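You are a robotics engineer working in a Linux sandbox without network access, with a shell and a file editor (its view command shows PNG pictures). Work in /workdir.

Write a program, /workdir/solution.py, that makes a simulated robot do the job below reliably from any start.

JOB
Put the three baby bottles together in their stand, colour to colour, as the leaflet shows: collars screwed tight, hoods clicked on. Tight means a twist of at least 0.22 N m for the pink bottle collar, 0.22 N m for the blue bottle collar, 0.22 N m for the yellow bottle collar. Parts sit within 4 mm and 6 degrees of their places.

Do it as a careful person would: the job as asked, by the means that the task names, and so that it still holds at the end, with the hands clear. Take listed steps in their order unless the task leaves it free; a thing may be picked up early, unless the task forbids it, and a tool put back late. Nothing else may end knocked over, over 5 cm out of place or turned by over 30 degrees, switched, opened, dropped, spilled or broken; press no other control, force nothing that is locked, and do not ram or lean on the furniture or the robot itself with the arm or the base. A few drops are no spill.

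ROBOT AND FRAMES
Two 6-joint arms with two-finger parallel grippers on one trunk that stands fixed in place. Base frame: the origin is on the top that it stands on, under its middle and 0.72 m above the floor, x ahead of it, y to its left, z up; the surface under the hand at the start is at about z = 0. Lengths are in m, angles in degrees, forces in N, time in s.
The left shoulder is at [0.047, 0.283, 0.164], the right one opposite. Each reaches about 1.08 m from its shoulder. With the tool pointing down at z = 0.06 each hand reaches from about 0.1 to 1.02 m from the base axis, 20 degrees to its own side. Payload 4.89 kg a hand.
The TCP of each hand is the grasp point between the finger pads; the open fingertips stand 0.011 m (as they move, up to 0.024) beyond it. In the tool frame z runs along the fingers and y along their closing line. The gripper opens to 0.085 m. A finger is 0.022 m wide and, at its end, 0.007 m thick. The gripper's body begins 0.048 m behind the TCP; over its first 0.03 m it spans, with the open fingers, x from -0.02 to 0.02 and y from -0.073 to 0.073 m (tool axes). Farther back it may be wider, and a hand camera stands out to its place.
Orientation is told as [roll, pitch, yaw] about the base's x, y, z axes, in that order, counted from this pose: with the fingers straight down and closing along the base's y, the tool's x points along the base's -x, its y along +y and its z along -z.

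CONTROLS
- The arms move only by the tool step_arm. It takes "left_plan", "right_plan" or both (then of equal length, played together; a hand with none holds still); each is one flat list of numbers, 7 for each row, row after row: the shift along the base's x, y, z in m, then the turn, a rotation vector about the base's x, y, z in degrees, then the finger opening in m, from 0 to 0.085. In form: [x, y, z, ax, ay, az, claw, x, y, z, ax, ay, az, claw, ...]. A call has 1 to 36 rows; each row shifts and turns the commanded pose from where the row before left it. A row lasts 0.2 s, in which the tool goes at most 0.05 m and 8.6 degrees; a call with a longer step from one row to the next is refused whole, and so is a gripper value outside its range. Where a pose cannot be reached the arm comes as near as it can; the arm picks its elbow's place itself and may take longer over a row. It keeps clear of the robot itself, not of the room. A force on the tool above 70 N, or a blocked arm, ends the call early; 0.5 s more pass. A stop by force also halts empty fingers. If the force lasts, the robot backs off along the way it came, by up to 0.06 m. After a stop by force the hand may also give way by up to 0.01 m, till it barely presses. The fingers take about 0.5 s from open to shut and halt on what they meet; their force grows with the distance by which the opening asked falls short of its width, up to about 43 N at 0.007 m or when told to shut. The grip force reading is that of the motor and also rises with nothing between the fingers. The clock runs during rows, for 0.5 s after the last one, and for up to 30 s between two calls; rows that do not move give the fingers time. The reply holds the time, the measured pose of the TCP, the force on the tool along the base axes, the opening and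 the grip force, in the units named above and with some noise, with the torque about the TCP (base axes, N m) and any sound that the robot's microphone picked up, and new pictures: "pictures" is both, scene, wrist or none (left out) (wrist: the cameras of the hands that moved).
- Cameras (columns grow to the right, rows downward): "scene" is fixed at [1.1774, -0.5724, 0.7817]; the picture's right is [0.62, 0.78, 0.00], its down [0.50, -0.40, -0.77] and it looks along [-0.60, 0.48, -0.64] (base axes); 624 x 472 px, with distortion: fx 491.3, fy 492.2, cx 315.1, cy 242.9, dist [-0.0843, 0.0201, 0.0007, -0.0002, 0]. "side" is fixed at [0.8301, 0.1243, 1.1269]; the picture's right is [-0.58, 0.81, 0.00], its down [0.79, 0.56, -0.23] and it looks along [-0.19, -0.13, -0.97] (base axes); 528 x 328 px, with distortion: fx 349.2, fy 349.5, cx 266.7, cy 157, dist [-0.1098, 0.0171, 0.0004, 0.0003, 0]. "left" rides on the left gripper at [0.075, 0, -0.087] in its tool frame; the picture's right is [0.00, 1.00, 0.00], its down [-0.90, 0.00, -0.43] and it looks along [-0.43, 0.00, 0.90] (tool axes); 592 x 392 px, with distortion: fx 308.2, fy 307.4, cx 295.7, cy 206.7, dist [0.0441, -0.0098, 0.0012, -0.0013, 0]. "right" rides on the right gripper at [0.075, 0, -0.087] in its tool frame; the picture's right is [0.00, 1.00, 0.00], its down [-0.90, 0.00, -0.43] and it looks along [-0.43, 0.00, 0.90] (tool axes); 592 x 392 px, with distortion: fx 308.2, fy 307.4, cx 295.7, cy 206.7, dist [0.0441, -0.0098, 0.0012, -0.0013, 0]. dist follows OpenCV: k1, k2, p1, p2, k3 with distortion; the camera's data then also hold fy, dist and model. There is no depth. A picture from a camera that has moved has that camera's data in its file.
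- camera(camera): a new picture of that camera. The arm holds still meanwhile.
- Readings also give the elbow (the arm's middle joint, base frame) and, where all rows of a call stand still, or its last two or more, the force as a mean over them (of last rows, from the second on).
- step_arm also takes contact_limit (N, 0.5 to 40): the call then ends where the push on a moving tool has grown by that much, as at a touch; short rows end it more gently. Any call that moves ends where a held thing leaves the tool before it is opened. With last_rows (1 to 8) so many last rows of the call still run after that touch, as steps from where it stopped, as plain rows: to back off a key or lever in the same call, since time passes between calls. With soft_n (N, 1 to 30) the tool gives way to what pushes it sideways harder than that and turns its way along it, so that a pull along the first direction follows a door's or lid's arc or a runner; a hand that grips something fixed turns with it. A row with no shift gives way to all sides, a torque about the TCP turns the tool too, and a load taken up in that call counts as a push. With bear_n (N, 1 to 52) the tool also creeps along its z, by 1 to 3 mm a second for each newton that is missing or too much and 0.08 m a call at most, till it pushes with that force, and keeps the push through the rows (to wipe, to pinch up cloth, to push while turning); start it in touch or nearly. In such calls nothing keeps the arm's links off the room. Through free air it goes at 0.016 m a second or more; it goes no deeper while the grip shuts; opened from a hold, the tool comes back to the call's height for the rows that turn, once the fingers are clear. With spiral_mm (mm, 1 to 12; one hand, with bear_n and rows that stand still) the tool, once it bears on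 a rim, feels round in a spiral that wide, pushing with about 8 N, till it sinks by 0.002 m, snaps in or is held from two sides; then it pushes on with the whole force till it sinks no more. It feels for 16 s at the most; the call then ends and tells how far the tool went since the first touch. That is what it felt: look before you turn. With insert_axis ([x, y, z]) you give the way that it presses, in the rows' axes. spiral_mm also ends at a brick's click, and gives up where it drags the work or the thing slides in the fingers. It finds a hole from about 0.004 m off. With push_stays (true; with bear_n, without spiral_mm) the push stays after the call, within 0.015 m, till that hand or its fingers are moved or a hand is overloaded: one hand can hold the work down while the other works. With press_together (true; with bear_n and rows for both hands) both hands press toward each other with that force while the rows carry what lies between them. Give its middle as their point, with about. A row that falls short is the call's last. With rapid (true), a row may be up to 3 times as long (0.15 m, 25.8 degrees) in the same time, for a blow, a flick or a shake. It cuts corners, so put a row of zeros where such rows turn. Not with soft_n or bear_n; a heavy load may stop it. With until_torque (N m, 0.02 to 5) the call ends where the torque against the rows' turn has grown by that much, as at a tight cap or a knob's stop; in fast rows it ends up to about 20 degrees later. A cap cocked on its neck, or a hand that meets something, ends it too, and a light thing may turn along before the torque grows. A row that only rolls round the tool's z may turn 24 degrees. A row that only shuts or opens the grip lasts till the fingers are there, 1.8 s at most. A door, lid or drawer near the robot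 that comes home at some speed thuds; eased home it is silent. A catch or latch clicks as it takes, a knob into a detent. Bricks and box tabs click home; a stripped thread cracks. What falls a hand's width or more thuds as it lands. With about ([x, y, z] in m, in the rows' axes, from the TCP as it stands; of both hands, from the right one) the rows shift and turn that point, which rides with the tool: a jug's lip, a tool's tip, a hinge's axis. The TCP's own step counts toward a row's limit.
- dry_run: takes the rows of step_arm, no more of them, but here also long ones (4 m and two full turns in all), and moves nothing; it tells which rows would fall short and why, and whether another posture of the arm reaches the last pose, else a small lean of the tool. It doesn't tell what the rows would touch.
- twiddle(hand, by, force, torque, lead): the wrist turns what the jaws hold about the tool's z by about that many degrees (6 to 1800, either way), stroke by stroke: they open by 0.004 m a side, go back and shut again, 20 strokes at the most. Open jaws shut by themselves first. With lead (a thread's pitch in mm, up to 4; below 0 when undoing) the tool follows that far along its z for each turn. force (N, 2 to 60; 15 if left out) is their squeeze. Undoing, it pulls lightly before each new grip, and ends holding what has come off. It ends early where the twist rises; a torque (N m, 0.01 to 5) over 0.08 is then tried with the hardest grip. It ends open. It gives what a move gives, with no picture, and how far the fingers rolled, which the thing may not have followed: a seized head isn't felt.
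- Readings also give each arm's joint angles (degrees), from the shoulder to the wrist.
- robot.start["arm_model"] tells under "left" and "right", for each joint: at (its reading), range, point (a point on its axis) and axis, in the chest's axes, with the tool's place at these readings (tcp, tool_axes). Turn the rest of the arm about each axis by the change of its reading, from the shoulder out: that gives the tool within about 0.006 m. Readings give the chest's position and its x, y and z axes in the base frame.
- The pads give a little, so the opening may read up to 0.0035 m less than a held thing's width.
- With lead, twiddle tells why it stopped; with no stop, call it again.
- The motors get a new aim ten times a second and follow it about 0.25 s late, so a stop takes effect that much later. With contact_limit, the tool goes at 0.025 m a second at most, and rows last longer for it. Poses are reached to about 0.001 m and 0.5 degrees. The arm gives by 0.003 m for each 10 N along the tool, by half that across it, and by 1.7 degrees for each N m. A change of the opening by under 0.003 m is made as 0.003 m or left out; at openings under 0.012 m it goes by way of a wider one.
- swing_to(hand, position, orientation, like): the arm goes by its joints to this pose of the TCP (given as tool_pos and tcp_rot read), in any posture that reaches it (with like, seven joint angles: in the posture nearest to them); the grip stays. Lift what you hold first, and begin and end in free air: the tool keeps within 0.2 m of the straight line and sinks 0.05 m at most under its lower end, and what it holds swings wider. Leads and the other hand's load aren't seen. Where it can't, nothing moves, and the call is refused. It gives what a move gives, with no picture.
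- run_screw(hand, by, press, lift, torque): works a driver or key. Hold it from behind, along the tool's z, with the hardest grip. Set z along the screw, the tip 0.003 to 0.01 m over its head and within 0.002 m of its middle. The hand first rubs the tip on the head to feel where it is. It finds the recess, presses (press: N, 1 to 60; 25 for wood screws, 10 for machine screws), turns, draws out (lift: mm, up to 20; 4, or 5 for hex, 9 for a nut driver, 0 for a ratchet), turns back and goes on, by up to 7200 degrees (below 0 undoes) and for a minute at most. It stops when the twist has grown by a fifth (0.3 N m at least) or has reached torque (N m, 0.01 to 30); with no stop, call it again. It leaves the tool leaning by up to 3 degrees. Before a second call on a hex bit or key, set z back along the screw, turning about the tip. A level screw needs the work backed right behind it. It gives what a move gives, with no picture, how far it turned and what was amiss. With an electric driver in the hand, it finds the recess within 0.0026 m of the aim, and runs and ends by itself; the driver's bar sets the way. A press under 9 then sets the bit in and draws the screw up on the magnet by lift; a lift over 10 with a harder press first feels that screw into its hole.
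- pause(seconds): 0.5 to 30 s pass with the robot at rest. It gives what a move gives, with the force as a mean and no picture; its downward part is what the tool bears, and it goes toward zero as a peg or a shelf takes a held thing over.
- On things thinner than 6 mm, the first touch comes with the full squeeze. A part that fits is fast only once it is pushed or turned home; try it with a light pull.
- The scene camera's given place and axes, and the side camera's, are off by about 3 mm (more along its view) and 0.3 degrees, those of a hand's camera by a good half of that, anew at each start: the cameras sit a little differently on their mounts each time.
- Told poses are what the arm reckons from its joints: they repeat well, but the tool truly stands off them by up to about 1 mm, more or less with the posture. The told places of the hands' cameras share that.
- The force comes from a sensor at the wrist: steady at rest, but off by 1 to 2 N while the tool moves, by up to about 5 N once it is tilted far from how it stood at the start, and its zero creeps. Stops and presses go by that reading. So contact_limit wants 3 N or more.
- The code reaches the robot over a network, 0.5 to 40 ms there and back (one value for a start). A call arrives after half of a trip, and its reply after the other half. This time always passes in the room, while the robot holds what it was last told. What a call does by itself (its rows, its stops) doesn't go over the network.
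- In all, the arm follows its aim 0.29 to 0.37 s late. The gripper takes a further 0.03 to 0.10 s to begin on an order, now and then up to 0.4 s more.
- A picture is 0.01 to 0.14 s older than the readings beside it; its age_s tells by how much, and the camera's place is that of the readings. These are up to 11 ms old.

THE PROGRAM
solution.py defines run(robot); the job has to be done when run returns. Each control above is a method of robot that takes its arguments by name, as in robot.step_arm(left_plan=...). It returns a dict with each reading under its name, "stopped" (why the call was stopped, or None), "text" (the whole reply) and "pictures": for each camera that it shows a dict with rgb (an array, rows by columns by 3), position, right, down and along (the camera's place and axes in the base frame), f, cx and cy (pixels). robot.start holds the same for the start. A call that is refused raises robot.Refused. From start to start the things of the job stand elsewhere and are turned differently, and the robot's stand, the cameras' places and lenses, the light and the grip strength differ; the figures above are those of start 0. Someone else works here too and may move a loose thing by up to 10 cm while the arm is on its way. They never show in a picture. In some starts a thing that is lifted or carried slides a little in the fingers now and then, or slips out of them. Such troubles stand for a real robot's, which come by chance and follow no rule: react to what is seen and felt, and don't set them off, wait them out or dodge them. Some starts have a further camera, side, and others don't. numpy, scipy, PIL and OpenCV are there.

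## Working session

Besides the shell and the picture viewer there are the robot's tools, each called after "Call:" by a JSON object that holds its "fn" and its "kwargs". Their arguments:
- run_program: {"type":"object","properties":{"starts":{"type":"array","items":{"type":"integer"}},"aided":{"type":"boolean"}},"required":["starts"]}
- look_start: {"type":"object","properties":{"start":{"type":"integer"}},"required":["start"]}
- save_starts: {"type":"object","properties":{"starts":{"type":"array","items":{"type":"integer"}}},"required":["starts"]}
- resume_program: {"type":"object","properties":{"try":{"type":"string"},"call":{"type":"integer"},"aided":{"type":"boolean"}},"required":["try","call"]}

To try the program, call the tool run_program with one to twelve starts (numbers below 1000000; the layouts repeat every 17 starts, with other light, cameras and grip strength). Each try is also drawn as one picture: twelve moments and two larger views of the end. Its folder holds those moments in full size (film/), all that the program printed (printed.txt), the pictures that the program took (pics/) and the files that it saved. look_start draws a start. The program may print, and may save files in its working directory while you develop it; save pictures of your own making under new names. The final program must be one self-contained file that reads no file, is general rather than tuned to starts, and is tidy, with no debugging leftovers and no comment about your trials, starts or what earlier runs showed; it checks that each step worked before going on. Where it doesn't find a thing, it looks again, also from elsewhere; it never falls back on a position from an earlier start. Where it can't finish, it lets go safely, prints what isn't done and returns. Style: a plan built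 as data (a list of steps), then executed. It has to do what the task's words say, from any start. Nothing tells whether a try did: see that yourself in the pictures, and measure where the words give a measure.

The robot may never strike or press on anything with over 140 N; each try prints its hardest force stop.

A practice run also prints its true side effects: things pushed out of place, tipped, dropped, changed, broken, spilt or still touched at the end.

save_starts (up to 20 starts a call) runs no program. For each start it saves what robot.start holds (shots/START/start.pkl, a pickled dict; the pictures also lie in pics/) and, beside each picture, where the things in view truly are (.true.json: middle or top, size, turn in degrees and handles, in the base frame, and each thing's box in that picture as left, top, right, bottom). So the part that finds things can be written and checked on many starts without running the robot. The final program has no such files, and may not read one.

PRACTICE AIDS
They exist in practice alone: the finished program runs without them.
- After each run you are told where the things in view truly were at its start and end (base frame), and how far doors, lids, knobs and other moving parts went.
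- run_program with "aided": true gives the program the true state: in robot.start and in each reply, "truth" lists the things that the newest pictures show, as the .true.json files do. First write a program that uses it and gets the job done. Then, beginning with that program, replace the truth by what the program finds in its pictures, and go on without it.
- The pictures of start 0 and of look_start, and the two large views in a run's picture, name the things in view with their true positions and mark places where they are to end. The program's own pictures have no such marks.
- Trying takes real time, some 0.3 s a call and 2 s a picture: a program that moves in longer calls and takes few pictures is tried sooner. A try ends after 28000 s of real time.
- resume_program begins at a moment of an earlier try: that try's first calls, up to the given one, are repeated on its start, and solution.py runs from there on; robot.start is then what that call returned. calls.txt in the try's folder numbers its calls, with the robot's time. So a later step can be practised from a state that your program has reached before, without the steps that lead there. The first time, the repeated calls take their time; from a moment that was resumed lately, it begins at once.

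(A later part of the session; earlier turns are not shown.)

```bash
cd /workdir; mkdir -p v; cat > mont.py <<'E'
import sys,cv2,numpy as np
def mont(files,cols,out,scale=1.0):
    ims=[cv2.imread(f) if isinstance(f,str) else f for f in files]
    ims=[cv2.resize(i,None,fx=scale,fy=scale,interpolation=cv2.INTER_CUBIC if scale>1 else cv2.INTER_AREA) for i in ims]
    h=max(i.shape[0] for i in ims);w=max(i.shape[1] for i in ims)
    rows=(len(ims)+cols-1)//cols
    M=np.zeros((rows*h,cols*w,3),np.uint8)
    for k,i in enumerate(ims):
        M[k//cols*h:k//cols*h+i.shape[0],k%cols*w:k%cols*w+i.shape[1]]=i
    cv2.imwrite(out,M)
if __name__=='__main__':
    mont(sys.argv[4:],int(sys.argv[2]),sys.argv[1],float(sys.argv[3]))
E
python3 mont.py v/a.png 3 1 shots/{0,1,2,3,4,5}/pics/000_scene.png
python3 mont.py v/b.png 3 1 shots/{6,7,8,9,10,11}/pics/000_scene.png
python3 mont.py v/c.png 3 1 shots/{12,13,14,15,16}/pics/000_scene.png
python3 - <<'E'
import json
for s in range(17):
    d=json.load(open(f'shots/{s}/pics/000_scene.true.json'))
    print('---',s, len(d['things']))
    for t in d['things']:
        print('  ',t['name'].ljust(22),t['centre'],t['size'],t['yaw'],t['tilt'],t['foot_top_z'], {k:v for k,v in t.items() if k not in('name','centre','size','yaw','tilt','foot_top_z','box')} or '')
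E
```

```text
--- 0 16
   bottle stand           [0.473, 0.02, 0.011] [0.255, 0.085, 0.022] 161.0 0 [0.0, 0.022] 
   pink feeding bottle    [0.473, -0.199, 0.059] [0.05, 0.05, 0.098] -100.0 0 [0.01, 0.108] 
   vent tube              [0.661, -0.378, 0.04] [0.033, 0.033, 0.079] 15.0 0 [0.0, 0.079] 
   bottle teat            [0.594, -0.436, 0.023] [0.033, 0.033, 0.033] 162.0 31 [-0.003, 0.048] 
   blue feeding bottle    [0.437, -0.5, 0.024] [0.05, 0.05, 0.098] -177.0 91 [-0.012, 0.06] 
   vent tube              [0.57, -0.228, 0.021] [0.033, 0.033, 0.079] 71.0 79 [-0.007, 0.048] 
   bottle teat            [0.565, -0.306, 0.027] [0.033, 0.033, 0.033] 126.0 0 [0.01, 0.043] 
   yellow feeding bottle  [0.413, -0.305, 0.059] [0.05, 0.05, 0.098] 90.0 0 [0.01, 0.108] 
   vent tube              [0.496, -0.272, 0.021] [0.033, 0.033, 0.079] 77.0 79 [-0.007, 0.048] 
   bottle teat            [0.64, -0.231, 0.027] [0.033, 0.033, 0.033] 108.0 0 [0.01, 0.043] 
   pink bottle collar     [0.529, 0.252, 0.02] [0.049, 0.049, 0.019] 41.0 0 [0.01, 0.029] 
   pink bottle hood       [0.36, 0.375, 0.027] [0.05, 0.05, 0.042] 87.0 16 [-0.002, 0.056] 
   blue bottle collar     [0.529, 0.336, 0.02] [0.049, 0.049, 0.019] -175.0 0 [0.01, 0.029] 
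   blue bottle hood       [0.449, 0.282, 0.031] [0.05, 0.05, 0.042] 180.0 0 [0.01, 0.052] 
   yellow bottle collar   [0.662, 0.277, 0.016] [0.049, 0.049, 0.019] 39.0 16 [-0.003, 0.035] 
   yellow bottle hood     [0.513, 0.409, 0.026] [0.05, 0.05, 0.042] 167.0 13 [-0.001, 0.053] 
--- 1 16
   bottle stand           [0.464, -0.016, 0.011] [0.255, 0.085, 0.022] 87.0 0 [0.0, 0.022] 
   pink feeding bottle    [0.319, -0.206, 0.025] [0.05, 0.05, 0.098] 91.0 90 [-0.005, 0.055] 
   vent tube              [0.491, -0.384, 0.021] [0.033, 0.033, 0.079] 5.0 79 [-0.007, 0.048] 
   bottle teat            [0.583, -0.367, 0.027] [0.033, 0.033, 0.033] 68.0 0 [0.01, 0.043] 
   blue feeding bottle    [0.413, -0.389, 0.059] [0.05, 0.05, 0.098] 90.0 0 [0.01, 0.108] 
   vent tube              [0.538, -0.262, 0.021] [0.033, 0.033, 0.079] -88.0 79 [-0.007, 0.048] 
   bottle teat            [0.548, -0.196, 0.027] [0.033, 0.033, 0.033] 18.0 0 [0.01, 0.043] 
   yellow feeding bottle  [0.428, -0.283, 0.059] [0.05, 0.05, 0.098] 59.0 0 [0.01, 0.108] 
   vent tube              [0.624, -0.438, 0.04] [0.033, 0.033, 0.079] 43.0 0 [0.0, 0.079] 
   bottle teat            [0.624, -0.168, 0.021] [0.033, 0.033, 0.033] 42.0 21 [-0.003, 0.045] 
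   pink bottle collar     [0.637, 0.253, 0.02] [0.049, 0.049, 0.019] 42.0 0 [0.01, 0.029] 
   pink bottle hood       [0.354, 0.257, 0.029] [0.05, 0.05, 0.042] -87.0 22 [0.0, 0.058] 
   blue bottle collar     [0.566, 0.398, 0.016] [0.049, 0.049, 0.019] 150.0 17 [-0.003, 0.035] 
   blue bottle hood       [0.504, 0.236, 0.031] [0.05, 0.05, 0.042] 20.0 0 [0.01, 0.052] 
   yellow bottle collar   [0.573, 0.159, 0.02] [0.049, 0.049, 0.019] -24.0 0 [0.01, 0.029] 
   yellow bottle hood     [0.456, 0.363, 0.031] [0.05, 0.05, 0.042] 115.0 0 [0.01, 0.052] 
--- 2 16
   bottle stand           [0.471, 0.027, 0.011] [0.255, 0.085, 0.022] 161.0 0 [0.0, 0.022] 
   pink feeding bottle    [0.449, -0.221, 0.059] [0.05, 0.05, 0.098] -103.0 0 [0.01, 0.108] 
   vent tube              [0.535, -0.429, 0.04] [0.033, 0.033, 0.079] -14.0 0 [0.0, 0.079] 
   bottle teat            [0.604, -0.439, 0.021] [0.033, 0.033, 0.033] 120.0 22 [-0.002, 0.045] 
   blue feeding bottle    [0.429, -0.398, 0.059] [0.05, 0.05, 0.098] -124.0 0 [0.01, 0.108] 
   vent tube              [0.614, -0.294, 0.021] [0.033, 0.033, 0.079] -141.0 79 [-0.007, 0.048] 
   bottle teat            [0.448, -0.311, 0.027] [0.033, 0.033, 0.033] 107.0 0 [0.01, 0.043] 
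   yellow feeding bottle  [0.366, -0.236, 0.059] [0.05, 0.05, 0.098] 32.0 0 [0.01, 0.108] 
   vent tube              [0.649, -0.358, 0.04] [0.033, 0.033, 0.079] -156.0 0 [0.0, 0.079] 
   bottle teat            [0.619, -0.2, 0.027] [0.033, 0.033, 0.033] -52.0 0 [0.01, 0.043] 
   pink bottle collar     [0.637, 0.267, 0.02] [0.049, 0.049, 0.019] 33.0 0 [0.01, 0.029] 
   pink bottle hood       [0.505, 0.149, 0.031] [0.05, 0.05, 0.042] 4.0 0 [0.01, 0.052] 
   blue bottle collar     [0.539, 0.379, 0.02] [0.049, 0.049, 0.019] -33.0 0 [0.01, 0.029] 
   blue bottle hood       [0.518, 0.282, 0.031] [0.05, 0.05, 0.042] -91.0 0 [0.01, 0.052] 
   yellow bottle collar   [0.65, 0.376, 0.016] [0.049, 0.049, 0.019] -96.0 18 [-0.002, 0.034] 
   yellow bottle hood     [0.434, 0.393, 0.027] [0.05, 0.05, 0.042] 75.0 17 [-0.003, 0.057] 
--- 3 16
   bottle stand           [0.471, -0.029, 0.011] [0.255, 0.085, 0.022] -65.0 0 [0.0, 0.022] 
   pink feeding bottle    [0.403, -0.227, 0.059] [0.05, 0.05, 0.098] 87.0 0 [0.01, 0.108] 
   vent tube              [0.538, -0.426, 0.015] [0.033, 0.033, 0.079] -26.0 88 [-0.009, 0.04] 
   bottle teat            [0.602, -0.378, 0.027] [0.033, 0.033, 0.033] 119.0 0 [0.01, 0.043] 
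   blue feeding bottle    [0.39, -0.494, 0.025] [0.05, 0.05, 0.098] 176.0 90 [-0.005, 0.055] 
   vent tube              [0.597, -0.192, 0.04] [0.033, 0.033, 0.079] 88.0 0 [0.0, 0.079] 
   bottle teat            [0.556, -0.264, 0.027] [0.033, 0.033, 0.033] 80.0 0 [0.01, 0.043] 
   yellow feeding bottle  [0.398, -0.31, 0.059] [0.05, 0.05, 0.098] 87.0 0 [0.01, 0.108] 
   vent tube              [0.484, -0.256, 0.021] [0.033, 0.033, 0.079] -130.0 79 [-0.007, 0.048] 
   bottle teat            [0.466, -0.344, 0.027] [0.033, 0.033, 0.033] -112.0 0 [0.01, 0.043] 
   pink bottle collar     [0.53, 0.254, 0.02] [0.049, 0.049, 0.019] 98.0 0 [0.01, 0.029] 
   pink bottle hood       [0.518, 0.153, 0.031] [0.05, 0.05, 0.042] 8.0 0 [0.01, 0.052] 
   blue bottle collar     [0.551, 0.395, 0.017] [0.049, 0.049, 0.019] -39.0 19 [-0.004, 0.037] 
   blue bottle hood       [0.433, 0.309, 0.031] [0.05, 0.05, 0.042] -55.0 0 [0.01, 0.052] 
   yellow bottle collar   [0.369, 0.207, 0.02] [0.049, 0.049, 0.019] 10.0 0 [0.01, 0.029] 
   yellow bottle hood     [0.381, 0.402, 0.026] [0.05, 0.05, 0.042] -100.0 15 [-0.002, 0.055] 
--- 4 16
   bottle stand           [0.424, -0.12, 0.011] [0.255, 0.085, 0.022] 71.0 0 [0.0, 0.022] 
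   pink feeding bottle    [0.302, -0.378, 0.024] [0.05, 0.05, 0.098] 91.0 91 [-0.012, 0.06] 
   vent tube              [0.662, -0.317, 0.04] [0.033, 0.033, 0.079] 10.0 0 [0.0, 0.079] 
   bottle teat            [0.509, -0.539, 0.022] [0.033, 0.033, 0.033] -169.0 22 [-0.001, 0.044] 
   blue feeding bottle    [0.421, -0.594, 0.024] [0.05, 0.05, 0.098] -175.0 91 [-0.012, 0.06] 
   vent tube              [0.441, -0.341, 0.021] [0.033, 0.033, 0.079] 148.0 79 [-0.007, 0.048] 
   bottle teat            [0.487, -0.473, 0.027] [0.033, 0.033, 0.033] -165.0 0 [0.01, 0.043] 
   yellow feeding bottle  [0.581, -0.505, 0.059] [0.05, 0.05, 0.098] 64.0 0 [0.01, 0.108] 
   vent tube              [0.658, -0.466, 0.04] [0.033, 0.033, 0.079] 75.0 0 [0.0, 0.079] 
   bottle teat            [0.552, -0.383, 0.027] [0.033, 0.033, 0.033] 15.0 0 [0.01, 0.043] 
   pink bottle collar     [0.542, 0.181, 0.02] [0.049, 0.049, 0.019] 115.0 0 [0.01, 0.029] 
   pink bottle hood       [0.656, 0.157, 0.027] [0.05, 0.05, 0.042] 116.0 16 [-0.003, 0.057] 
   blue bottle collar     [0.588, 0.287, 0.02] [0.049, 0.049, 0.019] -19.0 0 [0.01, 0.029] 
   blue bottle hood       [0.406, 0.211, 0.031] [0.05, 0.05, 0.042] -58.0 0 [0.01, 0.052] 
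   yellow bottle collar   [0.481, 0.085, 0.02] [0.049, 0.049, 0.019] 112.0 0 [0.01, 0.029] 
   yellow bottle hood     [0.495, 0.286, 0.031] [0.05, 0.05, 0.042] -112.0 0 [0.01, 0.052] 
--- 5 16
   bottle stand           [0.439, -0.03, 0.011] [0.255, 0.085, 0.022] 82.0 0 [0.0, 0.022] 
   pink feeding bottle    [0.369, -0.215, 0.059] [0.05, 0.05, 0.098] 133.0 0 [0.01, 0.108] 
   vent tube              [0.377, -0.385, 0.021] [0.033, 0.033, 0.079] -17.0 79 [-0.007, 0.048] 
   bottle teat            [0.584, -0.396, 0.027] [0.033, 0.033, 0.033] 92.0 0 [0.01, 0.043] 
   blue feeding bottle    [0.566, -0.33, 0.059] [0.05, 0.05, 0.098] 175.0 0 [0.01, 0.108] 
   vent tube              [0.491, -0.318, 0.05] [0.033, 0.033, 0.079] 92.0 0 [0.01, 0.089] 
   bottle teat            [0.646, -0.384, 0.021] [0.033, 0.033, 0.033] -151.0 20 [-0.002, 0.044] 
   yellow feeding bottle  [0.391, -0.322, 0.059] [0.05, 0.05, 0.098] 92.0 0 [0.01, 0.108] 
   vent tube              [0.513, -0.243, 0.021] [0.033, 0.033, 0.079] -31.0 79 [-0.01, 0.051] 
   bottle teat            [0.635, -0.184, 0.021] [0.033, 0.033, 0.033] -84.0 21 [-0.002, 0.045] 
   pink bottle collar     [0.503, 0.401, 0.015] [0.049, 0.049, 0.019] 52.0 14 [-0.003, 0.033] 
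   pink bottle hood       [0.351, 0.244, 0.027] [0.05, 0.05, 0.042] -82.0 18 [-0.001, 0.056] 
   blue bottle collar     [0.588, 0.374, 0.02] [0.049, 0.049, 0.019] 49.0 0 [0.01, 0.029] 
   blue bottle hood       [0.47, 0.252, 0.031] [0.05, 0.05, 0.042] -36.0 0 [0.01, 0.052] 
   yellow bottle collar   [0.609, 0.224, 0.02] [0.049, 0.049, 0.019] 65.0 0 [0.01, 0.029] 
   yellow bottle hood     [0.415, 0.36, 0.031] [0.05, 0.05, 0.042] -179.0 0 [0.01, 0.052] 
--- 6 16
   bottle stand           [0.44, 0.005, 0.011] [0.255, 0.085, 0.022] 75.0 0 [0.0, 0.022] 
   pink feeding bottle    [0.435, -0.195, 0.059] [0.05, 0.05, 0.098] -4.0 0 [0.01, 0.108] 
   vent tube              [0.544, -0.398, 0.021] [0.033, 0.033, 0.079] -147.0 79 [-0.007, 0.048] 
   bottle teat            [0.651, -0.29, 0.022] [0.033, 0.033, 0.033] 74.0 30 [-0.002, 0.047] 
   blue feeding bottle    [0.404, -0.491, 0.025] [0.05, 0.05, 0.098] -2.0 90 [0.0, 0.05] 
   vent tube              [0.532, -0.313, 0.021] [0.033, 0.033, 0.079] -30.0 79 [-0.007, 0.048] 
   bottle teat            [0.632, -0.424, 0.027] [0.033, 0.033, 0.033] -47.0 0 [0.01, 0.043] 
   yellow feeding bottle  [0.431, -0.3, 0.059] [0.05, 0.05, 0.098] -57.0 0 [0.01, 0.108] 
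   vent tube              [0.654, -0.37, 0.015] [0.033, 0.033, 0.079] -40.0 88 [-0.006, 0.037] 
   bottle teat            [0.656, -0.2, 0.022] [0.033, 0.033, 0.033] -48.0 26 [-0.003, 0.047] 
   pink bottle collar     [0.522, 0.371, 0.02] [0.049, 0.049, 0.019] -73.0 0 [0.01, 0.029] 
   pink bottle hood       [0.481, 0.191, 0.031] [0.05, 0.05, 0.042] -90.0 0 [0.01, 0.052] 
   blue bottle collar     [0.61, 0.399, 0.02] [0.049, 0.049, 0.019] 65.0 0 [0.01, 0.029] 
   blue bottle hood       [0.4, 0.368, 0.031] [0.05, 0.05, 0.042] -173.0 0 [0.01, 0.052] 
   yellow bottle collar   [0.552, 0.205, 0.02] [0.049, 0.049, 0.019] -7.0 0 [0.01, 0.029] 
   yellow bottle hood     [0.508, 0.292, 0.031] [0.05, 0.05, 0.042] 122.0 0 [0.01, 0.052] 
--- 7 16
   bottle stand           [0.443, 0.026, 0.011] [0.255, 0.085, 0.022] 98.0 0 [0.0, 0.022] 
   pink feeding bottle    [0.321, -0.212, 0.025] [0.05, 0.05, 0.098] 88.0 90 [-0.005, 0.055] 
   vent tube              [0.581, -0.438, 0.04] [0.033, 0.033, 0.079] -23.0 0 [0.0, 0.079] 
   bottle teat            [0.659, -0.187, 0.022] [0.033, 0.033, 0.033] 173.0 27 [-0.003, 0.047] 
   blue feeding bottle    [0.443, -0.4, 0.059] [0.05, 0.05, 0.098] 159.0 0 [0.01, 0.108] 
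   vent tube              [0.663, -0.255, 0.04] [0.033, 0.033, 0.079] 9.0 0 [0.0, 0.079] 
   bottle teat            [0.657, -0.343, 0.023] [0.033, 0.033, 0.033] 55.0 37 [-0.004, 0.05] 
   yellow feeding bottle  [0.413, -0.305, 0.059] [0.05, 0.05, 0.098] 89.0 0 [0.01, 0.108] 
   vent tube              [0.488, -0.182, 0.016] [0.033, 0.033, 0.079] -67.0 70 [-0.016, 0.049] 
   bottle teat            [0.552, -0.283, 0.027] [0.033, 0.033, 0.033] -120.0 0 [0.01, 0.043] 
   pink bottle collar     [0.619, 0.316, 0.02] [0.049, 0.049, 0.019] 15.0 0 [0.01, 0.029] 
   pink bottle hood       [0.531, 0.229, 0.031] [0.05, 0.05, 0.042] -53.0 0 [0.01, 0.052] 
   blue bottle collar     [0.581, 0.379, 0.02] [0.049, 0.049, 0.019] 98.0 0 [0.01, 0.029] 
   blue bottle hood       [0.491, 0.314, 0.031] [0.05, 0.05, 0.042] -180.0 0 [0.01, 0.052] 
   yellow bottle collar   [0.647, 0.227, 0.02] [0.049, 0.049, 0.019] -169.0 0 [0.01, 0.029] 
   yellow bottle hood     [0.419, 0.304, 0.031] [0.05, 0.05, 0.042] -157.0 0 [0.01, 0.052] 
--- 8 16
   bottle stand           [0.473, -0.02, 0.011] [0.255, 0.085, 0.022] 90.0 0 [0.0, 0.022] 
   pink feeding bottle    [0.552, -0.489, 0.025] [0.05, 0.05, 0.098] -3.0 90 [-0.003, 0.053] 
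   vent tube              [0.549, -0.31, 0.021] [0.033, 0.033, 0.079] -33.0 79 [-0.007, 0.048] 
   bottle teat            [0.663, -0.354, 0.022] [0.033, 0.033, 0.033] -31.0 23 [-0.002, 0.046] 
   blue feeding bottle    [0.413, -0.389, 0.059] [0.05, 0.05, 0.098] 90.0 0 [0.01, 0.108] 
   vent tube              [0.479, -0.32, 0.021] [0.033, 0.033, 0.079] 177.0 79 [-0.007, 0.048] 
   bottle teat            [0.656, -0.43, 0.022] [0.033, 0.033, 0.033] 12.0 27 [-0.003, 0.047] 
   yellow feeding bottle  [0.327, -0.118, 0.025] [0.05, 0.05, 0.098] -161.0 90 [-0.009, 0.059] 
   vent tube              [0.47, -0.237, 0.021] [0.033, 0.033, 0.079] 37.0 79 [-0.007, 0.048] 
   bottle teat            [0.549, -0.237, 0.027] [0.033, 0.033, 0.033] 25.0 0 [0.01, 0.043] 
   pink bottle collar     [0.573, 0.285, 0.02] [0.049, 0.049, 0.019] -73.0 0 [0.01, 0.029] 
   pink bottle hood       [0.414, 0.231, 0.031] [0.05, 0.05, 0.042] -38.0 0 [0.01, 0.052] 
   blue bottle collar     [0.55, 0.365, 0.02] [0.049, 0.049, 0.019] 150.0 0 [0.01, 0.029] 
   blue bottle hood       [0.38, 0.314, 0.031] [0.05, 0.05, 0.042] 84.0 0 [0.01, 0.052] 
   yellow bottle collar   [0.515, 0.158, 0.02] [0.049, 0.049, 0.019] 173.0 0 [0.01, 0.029] 
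   yellow bottle hood     [0.384, 0.406, 0.026] [0.05, 0.05, 0.042] -102.0 14 [-0.001, 0.054] 
--- 9 16
   bottle stand           [0.471, -0.101, 0.011] [0.255, 0.085, 0.022] 173.0 0 [0.0, 0.022] 
   pink feeding bottle    [0.47, -0.239, 0.059] [0.05, 0.05, 0.098] 145.0 0 [0.01, 0.108] 
   vent tube              [0.547, -0.445, 0.016] [0.033, 0.033, 0.079] -156.0 70 [-0.016, 0.049] 
   bottle teat            [0.643, -0.23, 0.027] [0.033, 0.033, 0.033] 20.0 0 [0.01, 0.043] 
   blue feeding bottle    [0.441, -0.43, 0.059] [0.05, 0.05, 0.098] 146.0 0 [0.01, 0.108] 
   vent tube              [0.529, -0.368, 0.021] [0.033, 0.033, 0.079] 91.0 79 [-0.007, 0.048] 
   bottle teat            [0.659, -0.413, 0.021] [0.033, 0.033, 0.033] -120.0 21 [-0.002, 0.045] 
   yellow feeding bottle  [0.418, -0.309, 0.059] [0.05, 0.05, 0.098] 84.0 0 [0.01, 0.108] 
   vent tube              [0.657, -0.345, 0.04] [0.033, 0.033, 0.079] 131.0 0 [0.0, 0.079] 
   bottle teat            [0.56, -0.252, 0.027] [0.033, 0.033, 0.033] 152.0 0 [0.01, 0.043] 
   pink bottle collar     [0.633, 0.296, 0.02] [0.049, 0.049, 0.019] -118.0 0 [0.01, 0.029] 
   pink bottle hood       [0.504, 0.22, 0.031] [0.05, 0.05, 0.042] -79.0 0 [0.01, 0.052] 
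   blue bottle collar     [0.386, 0.29, 0.02] [0.049, 0.049, 0.019] -39.0 0 [0.01, 0.029] 
   blue bottle hood       [0.483, 0.297, 0.031] [0.05, 0.05, 0.042] -113.0 0 [0.01, 0.052] 
   yellow bottle collar   [0.66, 0.179, 0.015] [0.049, 0.049, 0.019] -100.0 15 [-0.002, 0.033] 
   yellow bottle hood     [0.494, 0.379, 0.031] [0.05, 0.05, 0.042] -72.0 0 [0.01, 0.052] 
--- 10 16
   bottle stand           [0.464, -0.015, 0.011] [0.255, 0.085, 0.022] 92.0 0 [0.0, 0.022] 
   pink feeding bottle    [0.381, -0.211, 0.059] [0.05, 0.05, 0.098] 30.0 0 [0.01, 0.108] 
   vent tube              [0.541, -0.392, 0.05] [0.033, 0.033, 0.079] 95.0 0 [0.01, 0.089] 
   bottle teat            [0.601, -0.436, 0.022] [0.033, 0.033, 0.033] 21.0 30 [-0.002, 0.047] 
   blue feeding bottle    [0.433, -0.393, 0.059] [0.05, 0.05, 0.098] -155.0 0 [0.01, 0.108] 
   vent tube              [0.491, -0.283, 0.021] [0.033, 0.033, 0.079] 6.0 79 [-0.007, 0.048] 
   bottle teat            [0.651, -0.338, 0.027] [0.033, 0.033, 0.033] 144.0 0 [0.01, 0.043] 
   yellow feeding bottle  [0.434, -0.32, 0.059] [0.05, 0.05, 0.098] 95.0 0 [0.01, 0.108] 
   vent tube              [0.435, -0.205, 0.015] [0.033, 0.033, 0.079] 153.0 88 [-0.006, 0.037] 
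   bottle teat            [0.599, -0.261, 0.027] [0.033, 0.033, 0.033] 170.0 0 [0.01, 0.043] 
   pink bottle collar     [0.604, 0.316, 0.02] [0.049, 0.049, 0.019] -94.0 0 [0.01, 0.029] 
   pink bottle hood       [0.353, 0.26, 0.027] [0.05, 0.05, 0.042] -60.0 17 [-0.003, 0.057] 
   blue bottle collar     [0.482, 0.377, 0.02] [0.049, 0.049, 0.019] -49.0 0 [0.01, 0.029] 
   blue bottle hood       [0.519, 0.273, 0.031] [0.05, 0.05, 0.042] -103.0 0 [0.01, 0.052] 
   yellow bottle collar   [0.469, 0.186, 0.02] [0.049, 0.049, 0.019] 98.0 0 [0.01, 0.029] 
   yellow bottle hood     [0.387, 0.405, 0.026] [0.05, 0.05, 0.042] 70.0 12 [-0.001, 0.053] 
--- 11 16
   bottle stand           [0.377, 0.061, 0.011] [0.255, 0.085, 0.022] 140.0 0 [0.0, 0.022] 
   pink feeding bottle    [0.269, -0.011, 0.059] [0.05, 0.05, 0.098] -68.0 0 [0.01, 0.108] 
   vent tube              [0.177, -0.162, 0.05] [0.033, 0.033, 0.079] 47.0 0 [0.01, 0.089] 
   bottle teat            [0.217, -0.21, 0.027] [0.033, 0.033, 0.033] 178.0 0 [0.01, 0.043] 
   blue feeding bottle    [0.082, -0.094, 0.059] [0.05, 0.05, 0.098] -135.0 0 [0.01, 0.108] 
   vent tube              [0.233, -0.102, 0.05] [0.033, 0.033, 0.079] 47.0 0 [0.01, 0.089] 
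   bottle teat            [0.3, -0.128, 0.027] [0.033, 0.033, 0.033] -161.0 0 [0.01, 0.043] 
   yellow feeding bottle  [0.144, -0.008, 0.059] [0.05, 0.05, 0.098] -142.0 0 [0.01, 0.108] 
   vent tube              [0.265, -0.173, 0.021] [0.033, 0.033, 0.079] 49.0 78 [-0.003, 0.045] 
   bottle teat            [0.212, 0.061, 0.027] [0.033, 0.033, 0.033] 14.0 0 [0.01, 0.043] 
   pink bottle collar     [0.702, 0.238, 0.02] [0.049, 0.049, 0.019] 45.0 0 [0.01, 0.029] 
   pink bottle hood       [0.571, 0.42, 0.028] [0.05, 0.05, 0.042] 170.0 20 [-0.004, 0.06] 
   blue bottle collar     [0.736, 0.349, 0.02] [0.049, 0.049, 0.019] -113.0 0 [0.01, 0.029] 
   blue bottle hood       [0.614, 0.294, 0.031] [0.05, 0.05, 0.042] -149.0 0 [0.01, 0.052] 
   yellow bottle collar   [0.671, 0.128, 0.02] [0.049, 0.049, 0.019] -37.0 0 [0.01, 0.029] 
   yellow bottle hood     [0.668, 0.388, 0.031] [0.05, 0.05, 0.042] 45.0 0 [0.01, 0.052] 
--- 12 16
   bottle stand           [0.473, -0.02, 0.011] [0.255, 0.085, 0.022] 90.0 0 [0.0, 0.022] 
   pink feeding bottle    [0.396, -0.116, 0.025] [0.05, 0.05, 0.098] 179.0 90 [-0.004, 0.054] 
   vent tube              [0.453, -0.169, 0.011] [0.033, 0.033, 0.079] -46.0 79 [-0.017, 0.038] 
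   bottle teat            [0.578, -0.352, 0.027] [0.033, 0.033, 0.033] -126.0 0 [0.01, 0.043] 
   blue feeding bottle    [0.436, -0.422, 0.059] [0.05, 0.05, 0.098] 14.0 0 [0.01, 0.108] 
   vent tube              [0.563, -0.174, 0.04] [0.033, 0.033, 0.079] -178.0 0 [0.0, 0.079] 
   bottle teat            [0.665, -0.349, 0.021] [0.033, 0.033, 0.033] 159.0 21 [-0.002, 0.044] 
   yellow feeding bottle  [0.387, -0.308, 0.059] [0.05, 0.05, 0.098] 117.0 0 [0.01, 0.108] 
   vent tube              [0.536, -0.231, 0.021] [0.033, 0.033, 0.079] -45.0 79 [-0.006, 0.048] 
   bottle teat            [0.518, -0.442, 0.021] [0.033, 0.033, 0.033] -75.0 21 [-0.001, 0.044] 
   pink bottle collar     [0.625, 0.334, 0.02] [0.049, 0.049, 0.019] 176.0 0 [0.01, 0.029] 
   pink bottle hood       [0.509, 0.157, 0.031] [0.05, 0.05, 0.042] -176.0 0 [0.01, 0.052] 
   blue bottle collar     [0.535, 0.407, 0.015] [0.049, 0.049, 0.019] -4.0 13 [-0.001, 0.03] 
   blue bottle hood       [0.468, 0.244, 0.031] [0.05, 0.05, 0.042] -17.0 0 [0.01, 0.052] 
   yellow bottle collar   [0.39, 0.203, 0.02] [0.049, 0.049, 0.019] 19.0 0 [0.01, 0.029] 
   yellow bottle hood     [0.394, 0.294, 0.031] [0.05, 0.05, 0.042] -104.0 0 [0.01, 0.052] 
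--- 13 16
   bottle stand           [0.391, 0.076, 0.011] [0.255, 0.085, 0.022] 45.0 0 [0.0, 0.022] 
   pink feeding bottle    [0.344, -0.143, 0.059] [0.05, 0.05, 0.098] -107.0 0 [0.01, 0.108] 
   vent tube              [0.213, -0.195, 0.021] [0.033, 0.033, 0.079] -17.0 79 [-0.007, 0.048] 
   bottle teat            [0.172, -0.27, 0.022] [0.033, 0.033, 0.033] 100.0 25 [-0.003, 0.047] 
   blue feeding bottle    [0.1, -0.097, 0.059] [0.05, 0.05, 0.098] 124.0 0 [0.01, 0.108] 
   vent tube              [0.126, -0.221, 0.04] [0.033, 0.033, 0.079] -146.0 0 [0.0, 0.079] 
   bottle teat            [0.261, -0.271, 0.027] [0.033, 0.033, 0.033] -48.0 0 [0.01, 0.043] 
   yellow feeding bottle  [0.203, 0.009, 0.059] [0.05, 0.05, 0.098] 86.0 0 [0.01, 0.108] 
   vent tube              [0.198, -0.131, 0.021] [0.033, 0.033, 0.079] 141.0 79 [-0.007, 0.048] 
   bottle teat            [0.337, -0.238, 0.022] [0.033, 0.033, 0.033] 51.0 25 [-0.001, 0.045] 
   pink bottle collar     [0.689, 0.155, 0.02] [0.049, 0.049, 0.019] 92.0 0 [0.01, 0.029] 
   pink bottle hood       [0.62, 0.11, 0.031] [0.05, 0.05, 0.042] 61.0 0 [0.01, 0.052] 
   blue bottle collar     [0.745, 0.27, 0.02] [0.049, 0.049, 0.019] -153.0 0 [0.01, 0.029] 
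   blue bottle hood       [0.612, 0.226, 0.031] [0.05, 0.05, 0.042] 126.0 0 [0.01, 0.052] 
   yellow bottle collar   [0.464, 0.298, 0.02] [0.049, 0.049, 0.019] -162.0 0 [0.01, 0.029] 
   yellow bottle hood     [0.688, 0.343, 0.031] [0.05, 0.05, 0.042] 104.0 0 [0.01, 0.052] 
--- 14 16
   bottle stand           [0.475, -0.023, 0.011] [0.255, 0.085, 0.022] 11.0 0 [0.0, 0.022] 
   pink feeding bottle    [0.582, -0.345, 0.059] [0.05, 0.05, 0.098] 91.0 0 [0.01, 0.108] 
   vent tube              [0.534, -0.277, 0.021] [0.033, 0.033, 0.079] 52.0 79 [-0.007, 0.048] 
   bottle teat            [0.589, -0.422, 0.023] [0.033, 0.033, 0.033] -125.0 29 [-0.003, 0.048] 
   blue feeding bottle    [0.419, -0.486, 0.024] [0.05, 0.05, 0.098] 6.0 91 [-0.012, 0.06] 
   vent tube              [0.647, -0.344, 0.015] [0.033, 0.033, 0.079] 85.0 88 [-0.006, 0.037] 
   bottle teat            [0.661, -0.274, 0.022] [0.033, 0.033, 0.033] -56.0 28 [-0.003, 0.048] 
   yellow feeding bottle  [0.418, -0.283, 0.059] [0.05, 0.05, 0.098] 11.0 0 [0.01, 0.108] 
   vent tube              [0.535, -0.168, 0.015] [0.033, 0.033, 0.079] 27.0 88 [-0.006, 0.037] 
   bottle teat            [0.618, -0.192, 0.027] [0.033, 0.033, 0.033] -66.0 0 [0.01, 0.043] 
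   pink bottle collar     [0.642, 0.298, 0.02] [0.049, 0.049, 0.019] 74.0 0 [0.01, 0.029] 
   pink bottle hood       [0.611, 0.152, 0.028] [0.05, 0.05, 0.042] -103.0 20 [-0.002, 0.058] 
   blue bottle collar     [0.549, 0.392, 0.02] [0.049, 0.049, 0.019] -176.0 0 [0.01, 0.029] 
   blue bottle hood       [0.493, 0.29, 0.031] [0.05, 0.05, 0.042] -63.0 0 [0.01, 0.052] 
   yellow bottle collar   [0.401, 0.19, 0.02] [0.049, 0.049, 0.019] 114.0 0 [0.01, 0.029] 
   yellow bottle hood     [0.439, 0.394, 0.031] [0.05, 0.05, 0.042] -15.0 0 [0.01, 0.052] 
--- 15 16
   bottle stand           [0.471, -0.075, 0.011] [0.255, 0.085, 0.022] -170.0 0 [0.0, 0.022] 
   pink feeding bottle    [0.422, -0.214, 0.059] [0.05, 0.05, 0.098] 156.0 0 [0.01, 0.108] 
   vent tube              [0.537, -0.444, 0.016] [0.033, 0.033, 0.079] 137.0 70 [-0.016, 0.049] 
   bottle teat            [0.629, -0.175, 0.022] [0.033, 0.033, 0.033] 98.0 22 [0.0, 0.043] 
   blue feeding bottle    [0.471, -0.439, 0.059] [0.05, 0.05, 0.098] -84.0 0 [0.01, 0.108] 
   vent tube              [0.496, -0.344, 0.021] [0.033, 0.033, 0.079] -104.0 79 [-0.007, 0.048] 
   bottle teat            [0.61, -0.343, 0.027] [0.033, 0.033, 0.033] 126.0 0 [0.01, 0.043] 
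   yellow feeding bottle  [0.641, -0.427, 0.059] [0.05, 0.05, 0.098] 49.0 0 [0.01, 0.108] 
   vent tube              [0.518, -0.226, 0.021] [0.033, 0.033, 0.079] -112.0 79 [-0.007, 0.048] 
   bottle teat            [0.603, -0.261, 0.027] [0.033, 0.033, 0.033] 75.0 0 [0.01, 0.043] 
   pink bottle collar     [0.584, 0.262, 0.02] [0.049, 0.049, 0.019] 94.0 0 [0.01, 0.029] 
   pink bottle hood       [0.364, 0.24, 0.028] [0.05, 0.05, 0.042] -59.0 21 [-0.003, 0.06] 
   blue bottle collar     [0.636, 0.401, 0.015] [0.049, 0.049, 0.019] 126.0 15 [-0.003, 0.033] 
   blue bottle hood       [0.504, 0.244, 0.031] [0.05, 0.05, 0.042] 30.0 0 [0.01, 0.052] 
   yellow bottle collar   [0.618, 0.197, 0.02] [0.049, 0.049, 0.019] -4.0 0 [0.01, 0.029] 
   yellow bottle hood     [0.419, 0.345, 0.031] [0.05, 0.05, 0.042] -21.0 0 [0.01, 0.052] 
--- 16 16
   bottle stand           [0.428, 0.078, 0.011] [0.255, 0.085, 0.022] 84.0 0 [0.0, 0.022] 
   pink feeding bottle    [0.528, -0.116, 0.059] [0.05, 0.05, 0.098] 56.0 0 [0.01, 0.108] 
   vent tube              [0.37, -0.241, 0.016] [0.033, 0.033, 0.079] 163.0 70 [-0.016, 0.049] 
   bottle teat            [0.65, -0.316, 0.027] [0.033, 0.033, 0.033] 49.0 0 [0.01, 0.043] 
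   blue feeding bottle    [0.392, -0.131, 0.059] [0.05, 0.05, 0.098] 0.0 0 [0.01, 0.108] 
   vent tube              [0.45, -0.114, 0.016] [0.033, 0.033, 0.079] 18.0 70 [-0.016, 0.049] 
   bottle teat            [0.562, -0.281, 0.027] [0.033, 0.033, 0.033] -95.0 0 [0.01, 0.043] 
   yellow feeding bottle  [0.439, -0.223, 0.059] [0.05, 0.05, 0.098] 107.0 0 [0.01, 0.108] 
   vent tube              [0.656, -0.25, 0.017] [0.033, 0.033, 0.079] -78.0 69 [-0.013, 0.046] 
   bottle teat            [0.633, -0.132, 0.027] [0.033, 0.033, 0.033] -77.0 0 [0.01, 0.043] 
   pink bottle collar     [0.426, 0.463, 0.02] [0.049, 0.049, 0.019] -70.0 0 [0.01, 0.029] 
   pink bottle hood       [0.62, 0.237, 0.031] [0.05, 0.05, 0.042] 75.0 0 [0.01, 0.052] 
   blue bottle collar     [0.613, 0.4, 0.02] [0.049, 0.049, 0.019] 164.0 0 [0.01, 0.029] 
   blue bottle hood       [0.411, 0.36, 0.031] [0.05, 0.05, 0.042] 0.0 0 [0.01, 0.052] 
   yellow bottle collar   [0.663, 0.305, 0.016] [0.049, 0.049, 0.019] -84.0 18 [-0.001, 0.034] 
   yellow bottle hood     [0.513, 0.351, 0.031] [0.05, 0.05, 0.042] -106.0 0 [0.01, 0.052] 
```

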